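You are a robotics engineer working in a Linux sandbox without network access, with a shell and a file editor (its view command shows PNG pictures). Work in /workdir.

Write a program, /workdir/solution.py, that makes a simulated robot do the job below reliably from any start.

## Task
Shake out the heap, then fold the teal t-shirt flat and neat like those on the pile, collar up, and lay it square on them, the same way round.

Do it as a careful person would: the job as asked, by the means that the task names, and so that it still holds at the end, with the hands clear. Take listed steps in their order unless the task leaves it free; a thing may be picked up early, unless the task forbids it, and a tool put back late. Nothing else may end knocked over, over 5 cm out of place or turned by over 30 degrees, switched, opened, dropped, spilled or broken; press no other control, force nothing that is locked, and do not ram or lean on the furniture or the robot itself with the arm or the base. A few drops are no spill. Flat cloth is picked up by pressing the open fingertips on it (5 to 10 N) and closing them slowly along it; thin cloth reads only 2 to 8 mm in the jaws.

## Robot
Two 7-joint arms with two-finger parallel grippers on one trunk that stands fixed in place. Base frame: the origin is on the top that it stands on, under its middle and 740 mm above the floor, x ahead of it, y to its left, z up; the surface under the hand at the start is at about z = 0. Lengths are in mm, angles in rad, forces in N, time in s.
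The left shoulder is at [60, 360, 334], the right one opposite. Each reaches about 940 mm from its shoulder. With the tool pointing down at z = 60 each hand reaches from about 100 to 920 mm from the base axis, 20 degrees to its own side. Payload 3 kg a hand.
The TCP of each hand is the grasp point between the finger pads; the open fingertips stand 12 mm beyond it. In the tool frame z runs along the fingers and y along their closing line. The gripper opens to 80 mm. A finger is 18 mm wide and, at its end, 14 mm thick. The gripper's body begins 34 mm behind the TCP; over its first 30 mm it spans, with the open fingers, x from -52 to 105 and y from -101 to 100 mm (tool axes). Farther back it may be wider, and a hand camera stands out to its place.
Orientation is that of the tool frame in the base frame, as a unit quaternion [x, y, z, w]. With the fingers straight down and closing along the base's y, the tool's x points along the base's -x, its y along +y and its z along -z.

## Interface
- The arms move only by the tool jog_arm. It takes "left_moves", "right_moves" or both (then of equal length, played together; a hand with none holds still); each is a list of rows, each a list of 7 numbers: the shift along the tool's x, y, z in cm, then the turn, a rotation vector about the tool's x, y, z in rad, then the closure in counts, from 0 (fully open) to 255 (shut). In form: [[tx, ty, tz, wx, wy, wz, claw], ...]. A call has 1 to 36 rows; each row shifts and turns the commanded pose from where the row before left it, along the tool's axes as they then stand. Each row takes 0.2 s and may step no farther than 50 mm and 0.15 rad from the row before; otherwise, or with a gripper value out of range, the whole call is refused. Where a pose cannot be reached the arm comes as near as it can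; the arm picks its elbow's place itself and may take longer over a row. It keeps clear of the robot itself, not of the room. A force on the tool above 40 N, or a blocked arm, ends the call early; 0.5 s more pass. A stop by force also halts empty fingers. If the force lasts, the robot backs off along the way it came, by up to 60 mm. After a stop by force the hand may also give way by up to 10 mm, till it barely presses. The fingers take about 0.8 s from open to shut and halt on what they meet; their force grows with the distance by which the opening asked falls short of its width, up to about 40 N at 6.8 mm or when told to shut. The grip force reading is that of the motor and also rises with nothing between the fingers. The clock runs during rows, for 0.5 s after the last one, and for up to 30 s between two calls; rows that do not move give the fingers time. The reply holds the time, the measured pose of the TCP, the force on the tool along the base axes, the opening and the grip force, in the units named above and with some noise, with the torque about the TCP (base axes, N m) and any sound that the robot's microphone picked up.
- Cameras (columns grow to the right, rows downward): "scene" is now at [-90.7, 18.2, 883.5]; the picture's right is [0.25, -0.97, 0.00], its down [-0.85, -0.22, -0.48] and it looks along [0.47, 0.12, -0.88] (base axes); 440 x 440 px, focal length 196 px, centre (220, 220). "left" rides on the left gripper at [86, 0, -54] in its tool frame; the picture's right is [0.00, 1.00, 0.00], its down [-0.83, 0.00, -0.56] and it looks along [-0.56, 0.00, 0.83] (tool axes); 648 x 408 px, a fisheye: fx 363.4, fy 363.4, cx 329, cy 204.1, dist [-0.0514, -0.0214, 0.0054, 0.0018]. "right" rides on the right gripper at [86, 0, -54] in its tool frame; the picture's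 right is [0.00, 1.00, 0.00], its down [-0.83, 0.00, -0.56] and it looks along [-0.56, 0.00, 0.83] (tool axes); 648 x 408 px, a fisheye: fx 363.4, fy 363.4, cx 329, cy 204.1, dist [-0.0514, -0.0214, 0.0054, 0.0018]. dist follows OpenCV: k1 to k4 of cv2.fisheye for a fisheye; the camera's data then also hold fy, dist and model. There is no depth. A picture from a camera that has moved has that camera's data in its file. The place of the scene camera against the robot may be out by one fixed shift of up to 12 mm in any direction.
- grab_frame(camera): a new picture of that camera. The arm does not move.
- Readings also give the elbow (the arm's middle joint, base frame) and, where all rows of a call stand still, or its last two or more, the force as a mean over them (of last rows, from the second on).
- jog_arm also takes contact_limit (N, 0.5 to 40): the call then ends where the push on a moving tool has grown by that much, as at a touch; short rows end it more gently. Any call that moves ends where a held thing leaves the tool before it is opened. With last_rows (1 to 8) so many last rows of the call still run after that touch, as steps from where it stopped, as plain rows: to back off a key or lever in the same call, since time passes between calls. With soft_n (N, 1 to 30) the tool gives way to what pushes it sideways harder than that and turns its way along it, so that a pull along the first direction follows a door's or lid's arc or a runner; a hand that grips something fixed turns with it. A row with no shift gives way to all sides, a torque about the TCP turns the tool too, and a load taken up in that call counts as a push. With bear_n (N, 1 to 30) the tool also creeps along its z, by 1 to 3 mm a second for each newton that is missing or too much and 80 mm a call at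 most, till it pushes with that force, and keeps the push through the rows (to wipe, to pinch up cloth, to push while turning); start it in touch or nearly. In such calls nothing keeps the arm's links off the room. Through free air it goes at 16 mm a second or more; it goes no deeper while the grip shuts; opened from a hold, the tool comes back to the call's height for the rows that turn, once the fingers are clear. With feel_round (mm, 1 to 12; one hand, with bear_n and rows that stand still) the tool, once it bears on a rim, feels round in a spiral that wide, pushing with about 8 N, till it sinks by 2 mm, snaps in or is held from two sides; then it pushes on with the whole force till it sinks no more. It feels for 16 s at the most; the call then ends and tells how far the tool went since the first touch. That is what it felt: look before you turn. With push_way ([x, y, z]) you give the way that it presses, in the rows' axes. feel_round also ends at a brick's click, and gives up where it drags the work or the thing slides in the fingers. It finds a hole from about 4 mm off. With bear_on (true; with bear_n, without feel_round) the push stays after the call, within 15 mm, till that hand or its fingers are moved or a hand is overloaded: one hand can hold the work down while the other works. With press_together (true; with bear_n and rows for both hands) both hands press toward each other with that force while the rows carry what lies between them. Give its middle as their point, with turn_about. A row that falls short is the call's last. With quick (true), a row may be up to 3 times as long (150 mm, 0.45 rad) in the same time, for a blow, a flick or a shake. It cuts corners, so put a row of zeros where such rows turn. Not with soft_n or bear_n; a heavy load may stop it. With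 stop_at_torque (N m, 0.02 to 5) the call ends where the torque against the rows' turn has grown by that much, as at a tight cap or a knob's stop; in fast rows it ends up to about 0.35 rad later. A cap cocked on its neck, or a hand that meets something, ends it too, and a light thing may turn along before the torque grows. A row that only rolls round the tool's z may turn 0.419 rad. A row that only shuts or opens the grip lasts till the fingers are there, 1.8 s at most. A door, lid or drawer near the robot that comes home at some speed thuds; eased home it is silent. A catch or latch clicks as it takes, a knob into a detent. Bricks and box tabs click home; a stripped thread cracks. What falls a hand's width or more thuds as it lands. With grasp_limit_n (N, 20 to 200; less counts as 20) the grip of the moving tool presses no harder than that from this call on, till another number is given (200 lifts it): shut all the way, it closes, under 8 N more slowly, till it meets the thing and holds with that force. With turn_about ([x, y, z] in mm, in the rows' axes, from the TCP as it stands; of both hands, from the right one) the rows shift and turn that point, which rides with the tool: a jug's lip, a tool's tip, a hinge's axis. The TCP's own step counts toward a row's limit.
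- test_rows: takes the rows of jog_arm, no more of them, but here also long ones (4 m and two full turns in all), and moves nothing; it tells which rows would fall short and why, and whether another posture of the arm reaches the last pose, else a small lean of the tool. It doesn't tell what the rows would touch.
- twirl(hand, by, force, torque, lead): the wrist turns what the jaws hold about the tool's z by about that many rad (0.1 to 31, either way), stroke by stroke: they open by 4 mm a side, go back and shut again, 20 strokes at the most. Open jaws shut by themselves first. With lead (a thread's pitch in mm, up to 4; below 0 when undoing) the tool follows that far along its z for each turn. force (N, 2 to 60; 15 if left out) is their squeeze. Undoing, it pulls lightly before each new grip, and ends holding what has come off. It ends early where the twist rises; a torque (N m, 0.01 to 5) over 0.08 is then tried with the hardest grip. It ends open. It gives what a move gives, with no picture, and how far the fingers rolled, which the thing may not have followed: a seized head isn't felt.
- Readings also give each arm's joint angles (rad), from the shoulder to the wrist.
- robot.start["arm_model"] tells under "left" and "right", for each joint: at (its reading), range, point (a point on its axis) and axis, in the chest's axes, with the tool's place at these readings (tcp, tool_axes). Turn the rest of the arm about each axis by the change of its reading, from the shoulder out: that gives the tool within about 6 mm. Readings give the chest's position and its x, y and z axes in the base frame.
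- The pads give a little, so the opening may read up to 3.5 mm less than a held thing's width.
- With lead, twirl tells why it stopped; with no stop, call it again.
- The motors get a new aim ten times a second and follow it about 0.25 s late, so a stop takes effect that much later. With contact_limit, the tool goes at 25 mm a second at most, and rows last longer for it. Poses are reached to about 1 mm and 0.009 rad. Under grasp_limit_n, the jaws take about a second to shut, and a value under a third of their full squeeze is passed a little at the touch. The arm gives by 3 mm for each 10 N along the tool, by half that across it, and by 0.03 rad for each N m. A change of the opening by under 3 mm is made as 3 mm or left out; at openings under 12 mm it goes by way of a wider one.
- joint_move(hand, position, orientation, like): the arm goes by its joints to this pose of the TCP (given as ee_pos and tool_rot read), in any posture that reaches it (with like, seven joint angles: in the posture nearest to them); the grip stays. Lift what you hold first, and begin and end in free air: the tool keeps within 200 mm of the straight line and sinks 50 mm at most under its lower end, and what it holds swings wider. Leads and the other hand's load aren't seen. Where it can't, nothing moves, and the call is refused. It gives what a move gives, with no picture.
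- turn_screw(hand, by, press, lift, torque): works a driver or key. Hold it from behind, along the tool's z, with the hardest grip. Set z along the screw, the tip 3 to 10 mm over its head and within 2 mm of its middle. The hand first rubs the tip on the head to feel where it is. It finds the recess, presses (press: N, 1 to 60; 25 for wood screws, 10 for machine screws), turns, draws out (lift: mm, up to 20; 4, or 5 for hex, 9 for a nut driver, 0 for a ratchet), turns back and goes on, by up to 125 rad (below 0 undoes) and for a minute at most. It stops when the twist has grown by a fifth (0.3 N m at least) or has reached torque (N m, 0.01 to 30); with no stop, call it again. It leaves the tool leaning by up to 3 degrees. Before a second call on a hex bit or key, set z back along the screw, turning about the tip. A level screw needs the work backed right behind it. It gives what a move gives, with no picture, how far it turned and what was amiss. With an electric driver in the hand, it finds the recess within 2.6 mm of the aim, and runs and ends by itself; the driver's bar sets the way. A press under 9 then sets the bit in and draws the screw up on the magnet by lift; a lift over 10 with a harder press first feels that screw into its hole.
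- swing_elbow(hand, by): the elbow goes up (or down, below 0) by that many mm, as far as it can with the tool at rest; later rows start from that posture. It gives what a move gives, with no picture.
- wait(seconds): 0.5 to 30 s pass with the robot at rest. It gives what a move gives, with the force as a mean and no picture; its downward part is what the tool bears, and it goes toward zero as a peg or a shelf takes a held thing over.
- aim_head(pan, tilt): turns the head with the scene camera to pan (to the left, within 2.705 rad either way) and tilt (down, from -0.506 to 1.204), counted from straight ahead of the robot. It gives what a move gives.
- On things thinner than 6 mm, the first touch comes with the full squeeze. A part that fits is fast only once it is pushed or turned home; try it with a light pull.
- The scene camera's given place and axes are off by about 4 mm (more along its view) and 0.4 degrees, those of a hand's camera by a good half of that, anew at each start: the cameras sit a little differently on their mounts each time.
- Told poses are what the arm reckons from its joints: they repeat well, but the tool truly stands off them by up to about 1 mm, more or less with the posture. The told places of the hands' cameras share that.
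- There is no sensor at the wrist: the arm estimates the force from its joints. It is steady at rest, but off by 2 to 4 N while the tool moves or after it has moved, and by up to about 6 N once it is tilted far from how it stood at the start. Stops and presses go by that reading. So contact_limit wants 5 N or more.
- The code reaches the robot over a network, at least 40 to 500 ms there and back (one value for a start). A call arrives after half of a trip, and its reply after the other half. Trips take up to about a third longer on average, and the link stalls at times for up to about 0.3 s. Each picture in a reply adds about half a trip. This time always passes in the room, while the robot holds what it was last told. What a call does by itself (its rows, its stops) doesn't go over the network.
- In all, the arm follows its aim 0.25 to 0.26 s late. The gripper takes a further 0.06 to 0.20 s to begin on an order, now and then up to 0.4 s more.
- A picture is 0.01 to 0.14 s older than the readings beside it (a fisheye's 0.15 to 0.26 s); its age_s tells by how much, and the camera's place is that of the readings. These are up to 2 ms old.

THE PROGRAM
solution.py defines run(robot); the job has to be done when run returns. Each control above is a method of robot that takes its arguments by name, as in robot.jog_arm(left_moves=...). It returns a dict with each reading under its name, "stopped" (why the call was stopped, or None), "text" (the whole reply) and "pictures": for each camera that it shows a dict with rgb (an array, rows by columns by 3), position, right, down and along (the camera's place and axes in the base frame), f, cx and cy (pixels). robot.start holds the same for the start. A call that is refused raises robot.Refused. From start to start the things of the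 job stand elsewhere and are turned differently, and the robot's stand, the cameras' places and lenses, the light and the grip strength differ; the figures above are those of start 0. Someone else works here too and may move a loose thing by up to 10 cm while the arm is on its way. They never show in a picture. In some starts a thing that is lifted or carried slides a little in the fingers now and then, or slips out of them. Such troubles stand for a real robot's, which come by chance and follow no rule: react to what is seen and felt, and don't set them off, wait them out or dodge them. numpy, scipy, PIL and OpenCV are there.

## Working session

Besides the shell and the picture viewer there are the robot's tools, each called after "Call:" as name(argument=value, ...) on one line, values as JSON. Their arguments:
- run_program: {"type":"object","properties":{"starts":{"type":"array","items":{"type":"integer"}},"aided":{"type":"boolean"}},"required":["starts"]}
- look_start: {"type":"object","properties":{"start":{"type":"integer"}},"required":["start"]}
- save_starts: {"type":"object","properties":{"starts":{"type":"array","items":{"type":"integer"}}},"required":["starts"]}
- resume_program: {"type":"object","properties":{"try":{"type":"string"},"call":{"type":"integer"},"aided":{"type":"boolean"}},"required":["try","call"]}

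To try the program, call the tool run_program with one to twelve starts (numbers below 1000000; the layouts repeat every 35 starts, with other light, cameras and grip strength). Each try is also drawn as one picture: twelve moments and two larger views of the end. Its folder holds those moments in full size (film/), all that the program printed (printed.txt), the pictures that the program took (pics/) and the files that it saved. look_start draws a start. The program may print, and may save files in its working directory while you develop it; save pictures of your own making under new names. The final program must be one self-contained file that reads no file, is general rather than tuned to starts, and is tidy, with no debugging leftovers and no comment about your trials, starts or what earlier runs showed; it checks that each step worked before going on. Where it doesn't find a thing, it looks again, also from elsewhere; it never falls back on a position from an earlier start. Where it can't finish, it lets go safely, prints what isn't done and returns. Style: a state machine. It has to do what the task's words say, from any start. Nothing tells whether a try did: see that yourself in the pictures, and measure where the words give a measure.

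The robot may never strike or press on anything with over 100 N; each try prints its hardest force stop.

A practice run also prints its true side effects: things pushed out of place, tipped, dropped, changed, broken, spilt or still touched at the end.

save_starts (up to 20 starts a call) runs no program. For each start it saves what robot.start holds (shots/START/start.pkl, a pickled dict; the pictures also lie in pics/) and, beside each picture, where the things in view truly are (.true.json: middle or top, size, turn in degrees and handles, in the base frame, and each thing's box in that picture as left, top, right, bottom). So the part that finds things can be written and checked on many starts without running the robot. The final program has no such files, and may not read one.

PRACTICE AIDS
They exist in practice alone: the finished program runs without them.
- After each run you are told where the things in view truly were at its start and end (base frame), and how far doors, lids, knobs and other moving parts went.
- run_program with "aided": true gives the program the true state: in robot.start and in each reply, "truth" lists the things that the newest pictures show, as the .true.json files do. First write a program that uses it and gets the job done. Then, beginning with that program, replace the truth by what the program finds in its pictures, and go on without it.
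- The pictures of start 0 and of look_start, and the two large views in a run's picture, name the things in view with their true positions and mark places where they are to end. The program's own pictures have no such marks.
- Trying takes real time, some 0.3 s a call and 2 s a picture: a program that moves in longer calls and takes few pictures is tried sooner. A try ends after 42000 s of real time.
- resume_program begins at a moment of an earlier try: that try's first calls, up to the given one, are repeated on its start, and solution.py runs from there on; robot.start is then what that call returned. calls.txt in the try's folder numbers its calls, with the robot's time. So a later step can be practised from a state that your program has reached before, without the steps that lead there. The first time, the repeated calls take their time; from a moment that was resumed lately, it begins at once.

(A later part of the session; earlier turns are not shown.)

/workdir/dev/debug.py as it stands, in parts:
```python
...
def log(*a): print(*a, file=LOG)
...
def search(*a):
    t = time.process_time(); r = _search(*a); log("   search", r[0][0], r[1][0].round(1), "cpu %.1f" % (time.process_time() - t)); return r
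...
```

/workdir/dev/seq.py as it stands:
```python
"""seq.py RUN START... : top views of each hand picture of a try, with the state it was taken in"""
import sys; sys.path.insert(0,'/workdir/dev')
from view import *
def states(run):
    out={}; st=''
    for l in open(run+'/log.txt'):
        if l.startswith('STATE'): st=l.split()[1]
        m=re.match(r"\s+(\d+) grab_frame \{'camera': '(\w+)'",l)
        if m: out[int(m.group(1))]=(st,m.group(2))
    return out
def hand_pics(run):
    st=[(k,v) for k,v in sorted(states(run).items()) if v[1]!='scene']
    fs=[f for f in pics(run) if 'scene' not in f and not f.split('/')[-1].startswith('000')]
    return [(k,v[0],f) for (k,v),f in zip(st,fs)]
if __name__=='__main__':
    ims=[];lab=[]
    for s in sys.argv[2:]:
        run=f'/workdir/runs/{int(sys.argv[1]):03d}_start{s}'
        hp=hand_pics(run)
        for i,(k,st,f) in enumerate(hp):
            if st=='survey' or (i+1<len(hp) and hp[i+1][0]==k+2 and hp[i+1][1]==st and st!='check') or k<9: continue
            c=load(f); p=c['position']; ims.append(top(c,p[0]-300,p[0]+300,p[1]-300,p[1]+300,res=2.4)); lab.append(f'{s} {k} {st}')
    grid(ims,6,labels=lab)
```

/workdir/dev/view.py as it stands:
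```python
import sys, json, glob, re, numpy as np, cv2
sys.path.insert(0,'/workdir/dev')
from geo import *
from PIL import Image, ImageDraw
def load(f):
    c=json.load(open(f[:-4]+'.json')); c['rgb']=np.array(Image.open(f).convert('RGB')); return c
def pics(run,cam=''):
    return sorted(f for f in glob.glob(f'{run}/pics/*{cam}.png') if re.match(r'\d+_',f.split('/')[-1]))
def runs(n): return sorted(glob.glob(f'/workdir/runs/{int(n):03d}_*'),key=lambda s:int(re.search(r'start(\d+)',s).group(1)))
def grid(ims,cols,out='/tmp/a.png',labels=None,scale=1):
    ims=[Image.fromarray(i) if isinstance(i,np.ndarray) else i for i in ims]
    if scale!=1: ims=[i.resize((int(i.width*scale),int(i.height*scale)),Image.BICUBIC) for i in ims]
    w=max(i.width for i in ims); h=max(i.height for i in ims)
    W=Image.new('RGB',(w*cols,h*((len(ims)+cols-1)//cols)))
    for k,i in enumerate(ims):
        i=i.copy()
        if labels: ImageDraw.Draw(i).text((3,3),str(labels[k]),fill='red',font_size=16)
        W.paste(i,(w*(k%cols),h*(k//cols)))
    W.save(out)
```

View /tmp/a.png

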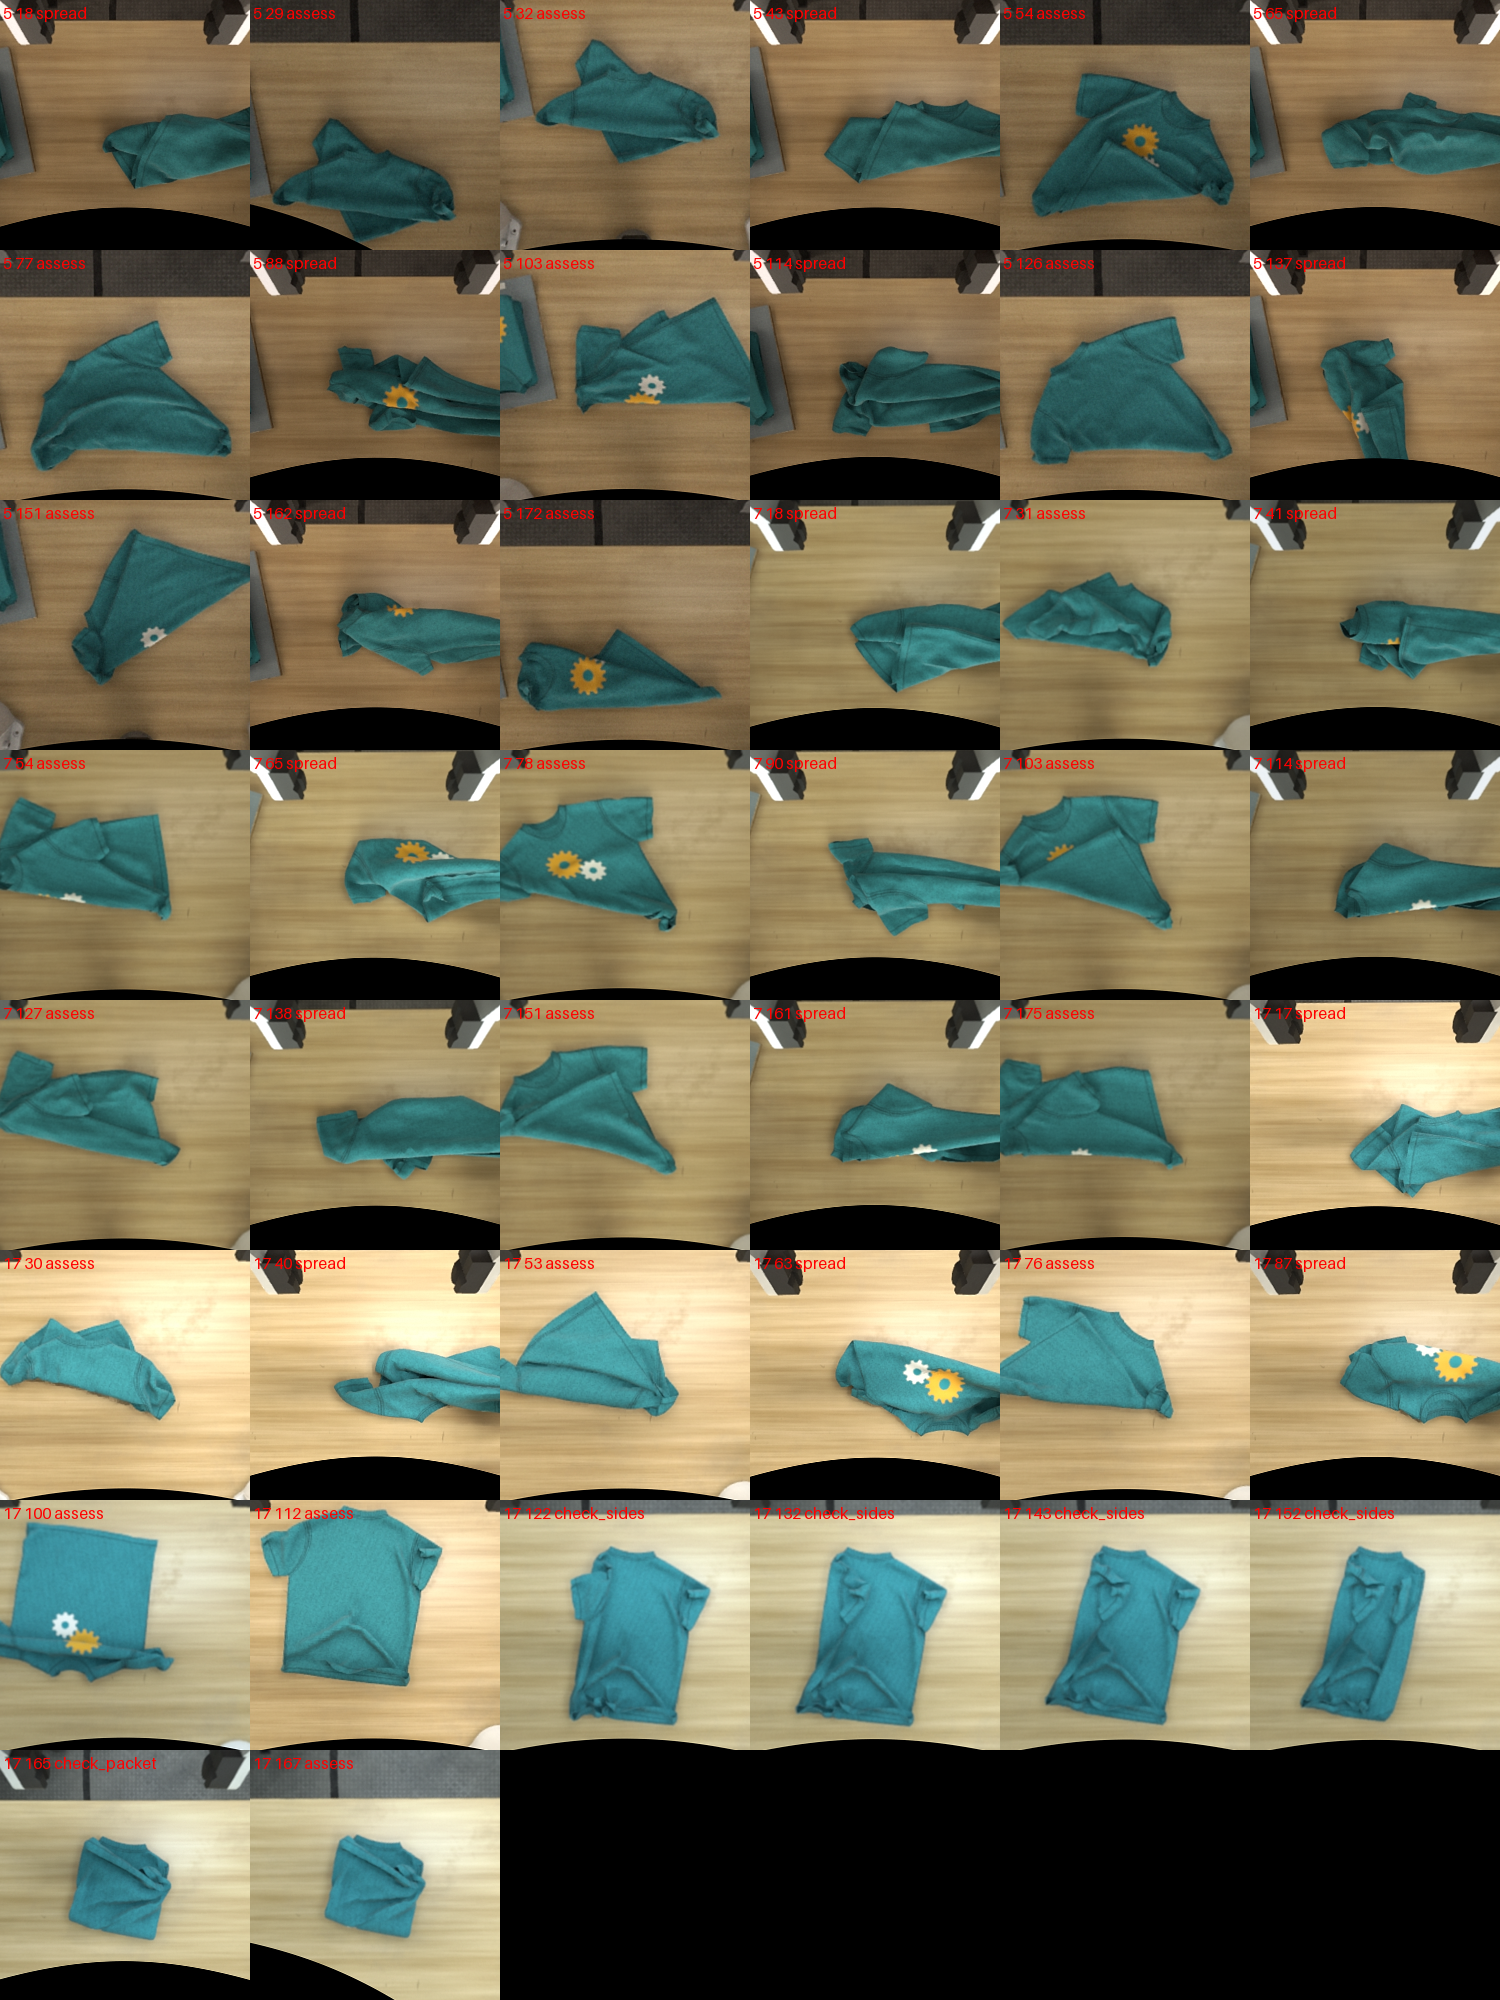

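```bash
cd /workdir && cat > dev/spreadview.py <<'E'
import sys; sys.path.insert(0,'/workdir/dev')
from seq import *
import ast
ims=[];lab=[]
for run in runs(sys.argv[1]):
    s=run.split('start')[-1]; L=open(run+'/log.txt').read().split('\n')
    for k,st,f in [h for h in hand_pics(run) if h[1]=='spread'][:int(sys.argv[2])]:
        i=next(i for i,l in enumerate(L) if l.startswith(f'   {k} grab'))
        m=re.search(r"'own_corners': (\[\[.*?\]\])",L[i]); own=np.array(ast.literal_eval(m.group(1))) if m else []
        j=next(j for j in range(i,len(L)) if 'search' in L[j] or 'TROUBLE' in L[j])
        g=re.search(r"\('.', (\[.*?\]), ([\d.]+)",L[j-1]); p=np.array(ast.literal_eval(g.group(1)),float)
        c=load(f); res=0.7; im=top(c,p[0]-130,p[0]+130,p[1]-130,p[1]+130,res=res,z=10).copy()
        px=lambda q:(int((p[1]+130-q[1])/res),int((p[0]+130-q[0])/res))
        cv2.circle(im,px(p),4,(255,0,0),-1)
        for n,q in enumerate(own): cv2.circle(im,px(q),4,(255,255,0) if n<2 else (255,255,255),-1); cv2.putText(im,str(int(q[2])),px(q),0,0.5,(255,255,0),1)
        nxt=next((l.split()[1] for l in L[j:] if l.startswith('STATE') and 'assess' not in l),'')
        ims.append(im); lab.append(f'{s} {k} w={g.group(2)} z={p[2]} -> {nxt}')
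grid(ims,4,labels=lab)
E
python3 dev/spreadview.py 12 1
```

```text
(no output)
```

View /tmp/a.png

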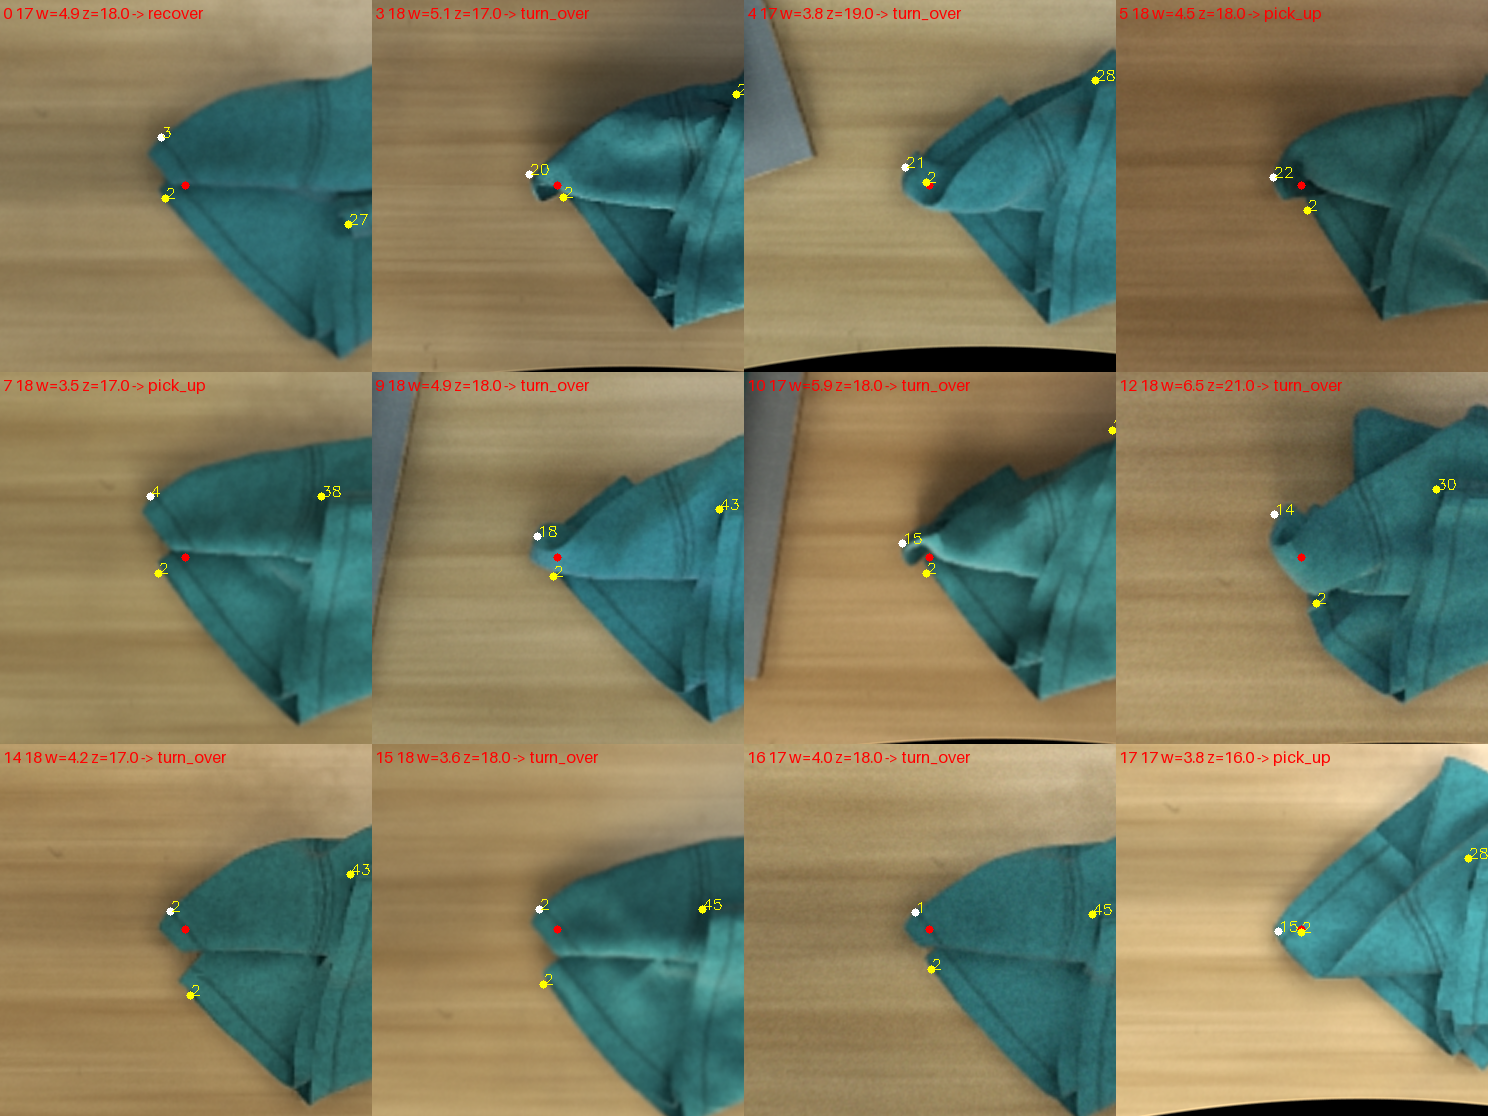

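```bash
cd /workdir && python3 - <<'E'
import sys; sys.path.insert(0,'dev')
from seq import *
import ast
ims=[];lab=[]
for s in (0,4,16):
    run=f'runs/012_start{s}'
    fs=[f for f in pics(run,'scene')][-4:]
    print([f.split('/')[-1] for f in pics(run,'scene')])
    for f in pics(run,'scene')[3:5]:
        c=load(f); T=json.load(open(f[:-4]+'.true.json'))['things'] if __import__('os').path.exists(f[:-4]+'.true.json') else None
        im=c['rgb'].astype(int); m=(im[...,1]-im[...,0]>25)&(im[...,2]>0.6*im[...,1]); m[:150]=0
        n,l,st,ce=cv2.connectedComponentsWithStats(m.astype(np.uint8)); j=1+np.argmax(st[1:,4]); x,y=ce[j].astype(int)
        ims.append(cv2.resize(c['rgb'][max(y-60,0):y+60,max(x-60,0):x+60],None,fx=4,fy=4,interpolation=cv2.INTER_CUBIC)); lab.append(f.split('/')[-1])
grid(ims,3,labels=lab)
E
for i in 0 4 16 3; do grep -A16 "STATE carry" runs/012_start$i/log.txt | cut -c1-250; done
```

```text
['000_scene.png', '004_scene.png', '177_scene.png', '179_scene.png', '183_scene.png', '191_scene.png']
['000_scene.png', '004_scene.png', '110_scene.png', '112_scene.png', '116_scene.png']
['000_scene.png', '004_scene.png', '147_scene.png', '149_scene.png', '153_scene.png', '162_scene.png']
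STATE carry call 135 t 394.4 real 3867
   hold [-11.93] {'left': array([411.51,   3.88,  30.  ,  -1.85,   0.  ,   0.  ]), 'right': array([ 367.6 , -149.83,   30.  ,    1.29,   -0.35,   -0.  ])}
   136 jog 16 real 3 t 398.9  ('l', [410, 4, 108], 79.9, [0, 0, 1], 'q', [0.6, 0.3, 0.2, 2.4, -0.1, 0.5, -1.0]) ('r', [368, -152, 110], 79.9, [1, 0, 0], 'q', [0.3, 0.0, 0.4, 2.8, 1.4, 0.2, -1.9]) 
   137 jog 3 real 13 t 401.0  ('l', [412, 4, 39], 43.9, [0, 0, 2], 'q', [0.6, 0.5, 0.1, 2.4, -0.2, 0.3, -0.9]) ('r', [367, -153, 38], 43.9, [0, 1, 0], 'q', [0.3, 0.3, 0.3, 2.6, 2.0, 0.1, -2.6]) 
   138 jog 5 real 21 t 402.7  ('l', [412, 5, 34], 43.9, [0, -1, 3], 'q', [0.6, 0.5, 0.1, 2.4, -0.2, 0.3, -0.9]) ('r', [367, -149, 28], 43.9, [1, 1, 0], 'q', [0.4, 0.4, 0.3, 2.6, 2.1, 0.1, -2.7]) 
   139 jog 5 real 24 t 404.4  ('l', [412, 4, 29], 43.9, [0, 0, 3], 'q', [0.6, 0.5, 0.1, 2.4, -0.2, 0.3, -0.9]) ('r', [368, -146, 22], 43.9, [0, 1, 3], 'q', [0.4, 0.4, 0.3, 2.5, 2.1, 0.1, -2.7]) 
   140 jog 5 real 26 t 406.2  ('l', [412, 5, 24], 43.9, [1, -1, 3], 'q', [0.6, 0.5, 0.1, 2.4, -0.2, 0.3, -0.9]) ('r', [368, -146, 21], 43.9, [-1, 2, 7], 'q', [0.4, 0.4, 0.3, 2.5, 2.1, 0.1, -2.8]) 
   141 jog 5 real 125 t 413.3  ('l', [413, 4, 22], 7.2, [0, -1, 7], 'q', [0.6, 0.5, 0.1, 2.4, -0.2, 0.3, -0.9]) ('r', [368, -145, 22], 7.7, [0, 1, 8], 'q', [0.4, 0.4, 0.3, 2.5, 2.1, 0.1, -2.7]) 
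   142 grab_frame {'camera': 'scene'}
   143 jog 26 real 91 t 419.6  ('l', [446, 272, 323], 6.8, [0, 0, 0], 'q', [0.3, -0.5, -0.0, 2.6, -0.0, 1.0, -1.1]) ('r', [480, 117, 319], 6.3, [0, 2, -2], 'q', [0.3, 0.2, 0.5, 1.9, 0.2, 0.8, -1.1]) 
   144 grab_frame {'camera': 'scene'}
   145 jog 12 real 52 t 423.2  ('l', [654, 319, 78], 7.0, [-2, -2, 2], 'q', [0.1, 0.5, -0.1, 2.0, 0.1, 0.6, -1.3]) ('r', [687, 160, 79], 6.5, [-1, 1, 0], 'q', [0.5, 1.2, 0.3, 0.9, 0.0, 0.9, -1.2]) 
   146 jog 1 real 19 t 424.3  ('l', [654, 319, 78], 27.9, [0, -1, 2], 'q', [0.1, 0.5, -0.1, 2.0, 0.1, 0.6, -1.3]) ('r', [688, 160, 78], 28.4, [1, 0, -1], 'q', [0.5, 1.2, 0.3, 0.9, 0.0, 0.9, -1.2]) 
   147 jog 3 real 14 t 425.7  ('l', [672, 321, 167], 28.1, [1, 0, 0], 'q', [0.1, 0.4, -0.1, 2.0, 0.0, 0.8, -1.3]) ('r', [706, 166, 167], 28.4, [1, 2, -2], 'q', [0.5, 1.2, 0.3, 0.6, 0.0, 1.2, -1.2]) 
   pile [571.73 218.5    0.21] frame [ 482.13 -100.69   -0.28] creases {1: 92, -1: 92} [200. 214. 205.]
STATE check_pile call 147 t 425.7 real 4265
   148 grab_frame {'camera': 'scene'}
STATE carry call 78 t 239.7 real 2532
   hold [32.6] {'left': array([ 439.95, -146.35,   30.  ,   -1.24,   -0.17,    0.  ]), 'right': array([ 486.19, -282.78,   30.  ,    1.9 ,   -0.35,   -0.  ])}
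   79 jog 20 real 3 t 245.5  ('l', [442, -146, 111], 79.9, [0, 0, 0], 'q', [0.5, 0.6, 0.4, 2.0, -0.3, 0.5, -0.1]) ('r', [486, -284, 110], 79.9, [0, 1, 3], 'q', [0.2, 0.2, -0.1, 2.5, 0.6, 0.6, -2.3]) 
   80 jog 3 real 9 t 246.9  ('l', [438, -145, 39], 59.9, [0, 2, -1], 'q', [0.6, 0.7, 0.3, 2.0, -0.4, 0.4, -0.1]) ('r', [487, -286, 39], 59.9, [-2, 0, -1], 'q', [0.2, 0.4, -0.1, 2.5, 0.8, 0.5, -2.5]) 
   81 jog 5 real 26 t 248.6  ('l', [440, -148, 26], 59.9, [-2, 2, 1], 'q', [0.6, 0.7, 0.3, 2.0, -0.4, 0.3, -0.1]) ('r', [486, -281, 26], 59.9, [-1, 1, 2], 'q', [0.2, 0.4, -0.0, 2.5, 0.8, 0.5, -2.5]) 
   82 jog 5 real 30 t 250.3  ('l', [440, -148, 22], 59.9, [-1, 2, 4], 'q', [0.6, 0.8, 0.3, 2.0, -0.4, 0.3, -0.0]) ('r', [486, -280, 22], 59.8, [-1, -2, 5], 'q', [0.2, 0.4, -0.0, 2.5, 0.9, 0.5, -2.5]) 
   83 jog 5 real 34 t 251.9  ('l', [440, -148, 21], 59.9, [-2, 3, 6], 'q', [0.6, 0.8, 0.3, 1.9, -0.4, 0.3, -0.0]) ('r', [486, -280, 21], 59.8, [-2, -1, 7], 'q', [0.2, 0.4, -0.0, 2.5, 0.9, 0.5, -2.6]) 
   84 jog 5 real 77 t 255.6  ('l', [441, -149, 21], 7.6, [1, 1, 7], 'q', [0.6, 0.8, 0.3, 1.9, -0.4, 0.3, -0.0]) ('r', [486, -280, 21], 4.1, [-2, 1, 8], 'q', [0.2, 0.4, -0.0, 2.5, 0.9, 0.5, -2.5]) 
   85 grab_frame {'camera': 'scene'}
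   86 jog 28 real 130 t 262.9  ('l', [350, 225, 320], 7.4, [1, -1, -1], 'q', [0.1, -0.8, 0.2, 2.8, 0.4, 1.1, -1.1]) ('r', [398, 90, 319], 4.1, [0, -1, -1], 'q', [0.6, -0.0, 0.3, 2.2, 0.4, 0.8, -1.3]) 
   87 grab_frame {'camera': 'scene'}
   88 jog 12 real 65 t 266.2  ('l', [580, 306, 77], 7.6, [-3, 1, 5], 'q', [-0.0, 0.4, 0.1, 2.3, 0.3, 0.4, -1.4]) ('r', [629, 171, 79], 4.1, [-4, 1, 2], 'q', [0.6, 1.0, 0.1, 1.2, 0.3, 0.8, -1.4]) 
   89 jog 1 real 34 t 267.7  ('l', [580, 306, 77], 27.5, [0, 2, 2], 'q', [-0.0, 0.4, 0.1, 2.3, 0.3, 0.4, -1.4]) ('r', [629, 171, 78], 28.3, [-2, 0, -1], 'q', [0.6, 1.0, 0.1, 1.2, 0.3, 0.8, -1.4]) 
   90 jog 3 real 23 t 269.0  ('l', [598, 313, 167], 27.5, [0, 0, -1], 'q', [-0.0, 0.2, 0.1, 2.3, 0.3, 0.6, -1.4]) ('r', [646, 177, 166], 28.3, [1, 1, -2], 'q', [0.6, 0.9, 0.1, 1.1, 0.3, 1.0, -1.4]) 
   pile [508.76 204.47   0.35] frame [ 556.92 -182.53    0.33] creases {1: 92, -1: 92} [184. 220. 191.]
STATE check_pile call 90 t 269.0 real 2971
   91 grab_frame {'camera': 'scene'}
STATE carry call 109 t 345.0 real 3084
   hold [34.62] {'left': array([426.12,  97.94,  30.  ,  -1.63,   0.  ,   0.  ]), 'right': array([417.57, -59.35,  30.  ,   1.52,  -0.35,  -0.  ])}
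   110 jog 16 real 3 t 350.8  ('l', [426, 97, 109], 80.0, [-2, 0, 0], 'q', [0.1, 0.2, 0.5, 2.6, -0.2, 0.4, -0.8]) ('r', [416, -60, 110], 79.6, [1, 1, -1], 'q', [0.4, 0.2, 0.3, 2.6, 0.9, 0.2, -1.7]) 
   111 jog 3 real 17 t 353.1  ('l', [425, 98, 39], 60.0, [0, 0, 2], 'q', [0.2, 0.4, 0.3, 2.5, -0.5, 0.3, -0.7]) ('r', [417, -61, 38], 59.6, [0, 0, 1], 'q', [0.3, 0.5, 0.5, 2.5, 1.1, 0.0, -2.0]) 
   112 jog 5 real 31 t 355.2  ('l', [426, 98, 33], 60.0, [-2, 1, 2], 'q', [0.2, 0.4, 0.3, 2.5, -0.5, 0.3, -0.7]) ('r', [418, -59, 32], 59.6, [0, -1, 1], 'q', [0.2, 0.5, 0.5, 2.5, 1.2, 0.0, -2.0]) 
   113 jog 5 real 31 t 357.2  ('l', [427, 98, 28], 60.0, [-1, 2, 2], 'q', [0.3, 0.4, 0.3, 2.5, -0.5, 0.3, -0.6]) ('r', [417, -56, 24], 59.6, [1, -1, 3], 'q', [0.2, 0.5, 0.5, 2.4, 1.2, -0.0, -2.0]) 
   114 jog 5 real 36 t 359.3  ('l', [426, 98, 23], 60.0, [-1, 1, 3], 'q', [0.3, 0.4, 0.3, 2.5, -0.5, 0.2, -0.6]) ('r', [417, -56, 22], 59.5, [0, -1, 5], 'q', [0.2, 0.5, 0.6, 2.4, 1.2, -0.0, -2.0]) 
   115 jog 5 real 142 t 366.7  ('l', [427, 98, 22], 7.2, [-1, 0, 7], 'q', [0.3, 0.4, 0.3, 2.5, -0.5, 0.2, -0.6]) ('r', [418, -54, 23], 7.2, [0, -1, 7], 'q', [0.2, 0.5, 0.5, 2.4, 1.2, 0.0, -2.0]) 
   116 grab_frame {'camera': 'scene'}
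   117 jog 28 real 100 t 374.1  ('l', [371, 416, 321], 6.5, [-1, -2, 1], 'q', [-0.2, -0.7, 0.0, 2.8, 0.0, 1.1, -1.8]) ('r', [368, 258, 321], 6.9, [1, 0, -1], 'q', [0.7, 0.3, 0.4, 1.8, 0.1, 0.7, -0.5]) 
   118 grab_frame {'camera': 'scene'}
   119 jog 12 real 60 t 378.2  ('l', [601, 410, 79], 6.6, [-2, 0, 2], 'q', [-0.2, 0.4, 0.1, 2.2, -0.1, 0.5, -1.6]) ('r', [595, 252, 78], 7.0, [-3, 1, 4], 'q', [0.6, 1.1, 0.3, 1.1, 0.0, 0.7, -0.8]) 
   120 jog 1 real 43 t 380.4  ('l', [600, 410, 78], 27.6, [-1, 0, 1], 'q', [-0.2, 0.4, 0.1, 2.2, -0.1, 0.5, -1.6]) ('r', [595, 251, 78], 27.9, [0, 1, 1], 'q', [0.6, 1.1, 0.3, 1.1, 0.0, 0.7, -0.8]) 
   121 jog 3 real 26 t 382.2  ('l', [620, 409, 167], 27.6, [-1, 1, 0], 'q', [-0.2, 0.3, 0.1, 2.2, -0.0, 0.7, -1.7]) ('r', [614, 252, 165], 28.1, [-1, -1, 1], 'q', [0.6, 1.0, 0.3, 1.1, 0.0, 0.9, -0.8]) 
   pile [496.39 333.73  -0.03] frame [509.47  14.87  -0.05] creases {1: 92, -1: 92} [198. 198. 199.]
STATE check_pile call 121 t 382.2 real 3593
   122 grab_frame {'camera': 'scene'}
STATE carry call 80 t 221.1 real 2204
   hold [32.48] {'left': array([456.42,  63.01,  30.  ,  -1.56,  -0.17,   0.  ]), 'right': array([458.43, -91.9 ,  30.  ,   1.58,  -0.35,  -0.  ])}
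   81 jog 19 real 3 t 226.4  ('l', [458, 62, 109], 79.8, [0, -1, 0], 'q', [0.1, 0.3, 0.5, 2.5, 0.0, 0.3, -1.0]) ('r', [458, -92, 110], 79.5, [-1, -1, 0], 'q', [1.3, 0.3, -0.7, 2.5, 1.1, 0.5, -2.0]) 
   82 jog 3 real 19 t 228.3  ('l', [455, 65, 39], 43.8, [1, 1, 1], 'q', [0.2, 0.5, 0.4, 2.4, -0.1, 0.2, -1.0]) ('r', [458, -94, 39], 43.5, [1, -2, 1], 'q', [1.2, 0.5, -0.6, 2.4, 1.4, 0.5, -2.2]) 
   83 jog 5 real 26 t 229.9  ('l', [456, 64, 33], 43.8, [0, 2, 1], 'q', [0.2, 0.5, 0.3, 2.4, -0.1, 0.2, -0.9]) ('r', [458, -93, 34], 43.5, [0, -1, 2], 'q', [1.2, 0.5, -0.6, 2.4, 1.5, 0.5, -2.2]) 
   84 jog 5 real 28 t 231.4  ('l', [456, 63, 27], 43.8, [0, 1, 1], 'q', [0.2, 0.5, 0.3, 2.4, -0.1, 0.1, -0.9]) ('r', [458, -91, 30], 43.5, [0, -2, 3], 'q', [1.2, 0.5, -0.6, 2.4, 1.5, 0.5, -2.2]) 
   85 jog 5 real 29 t 233.0  ('l', [456, 62, 21], 43.8, [1, 0, 3], 'q', [0.3, 0.5, 0.3, 2.4, -0.1, 0.1, -0.9]) ('r', [458, -90, 26], 43.5, [0, -1, 3], 'q', [1.2, 0.5, -0.6, 2.4, 1.5, 0.5, -2.2]) 
   86 jog 5 real 51 t 235.4 stopped in row 3 (left hand): the held thing left the tool; the commanded pose is now the measured one ('l', [456, 62, 21], 13.8, [0, 2, 5], 'q', [0.3, 0.5, 0.3, 2.4, -0.1, 0.1, -0.9]) ('r', [458, -88, 23], 13.1, [0, 0, 3]
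TROUBLE stopped in row 3 (left hand): the held thing left the tool; the commanded pose is now the measured one
   pile [455.91 372.53  -0.11] frame [543.6   -9.58   0.01] creases {1: 92, -1: 92} [195. 213. 206.]
STATE recover call 86 t 235.4 real 2361
   87 jog 1 real 24 t 236.5  ('l', [456, 62, 20], 39.5, [-1, 2, 3], 'q', [0.3, 0.5, 0.3, 2.4, -0.1, 0.1, -0.9]) ('r', [458, -88, 23], 40.2, [0, 0, 2], 'q', [1.2, 0.6, -0.5, 2.4, 1.5, 0.5, -2.2]) 
   88 jog 5 real 16 t 238.1  ('l', [457, 62, 170], 39.7, [1, 1, 0], 'q', [0.0, 0.1, 0.6, 2.5, 0.2, 0.5, -1.1]) ('r', [458, -88, 169], 40.2, [1, 0, -3], 'q', [1.3, 0.1, -0.8, 2.5, 0.8, 0.5, -1.7]) 
   89 joint_move {'hand': 'left', 'position': [340.0, 540.0, 380.0], 'like': [-0.5713374798336268, 0.0, 0.0, 2.0, 0.0, 1.5, -0.2713374798336268], 'orientation': [-0.14943813247359922, 0.9887710779360424, 0.0, 0.0]}
   90 joint_move {'hand': 'right', 'position': [340.0, -540.0, 380.0], 'like': [-0.5713374798336268, 0.0, 0.0, 2.0, 0.0, 1.5, -0.2713374798336268], 'orientation': [0.14943813247359922, 0.9887710779360424, 0.0, -0.0]}
   pile [455.91 372.53  -0.11] frame [543.6   -9.58   0.01] creases {1: 92, -1: 92} [195. 213. 206.]
STATE check_packet call 90 t 244.9 real 2406
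```

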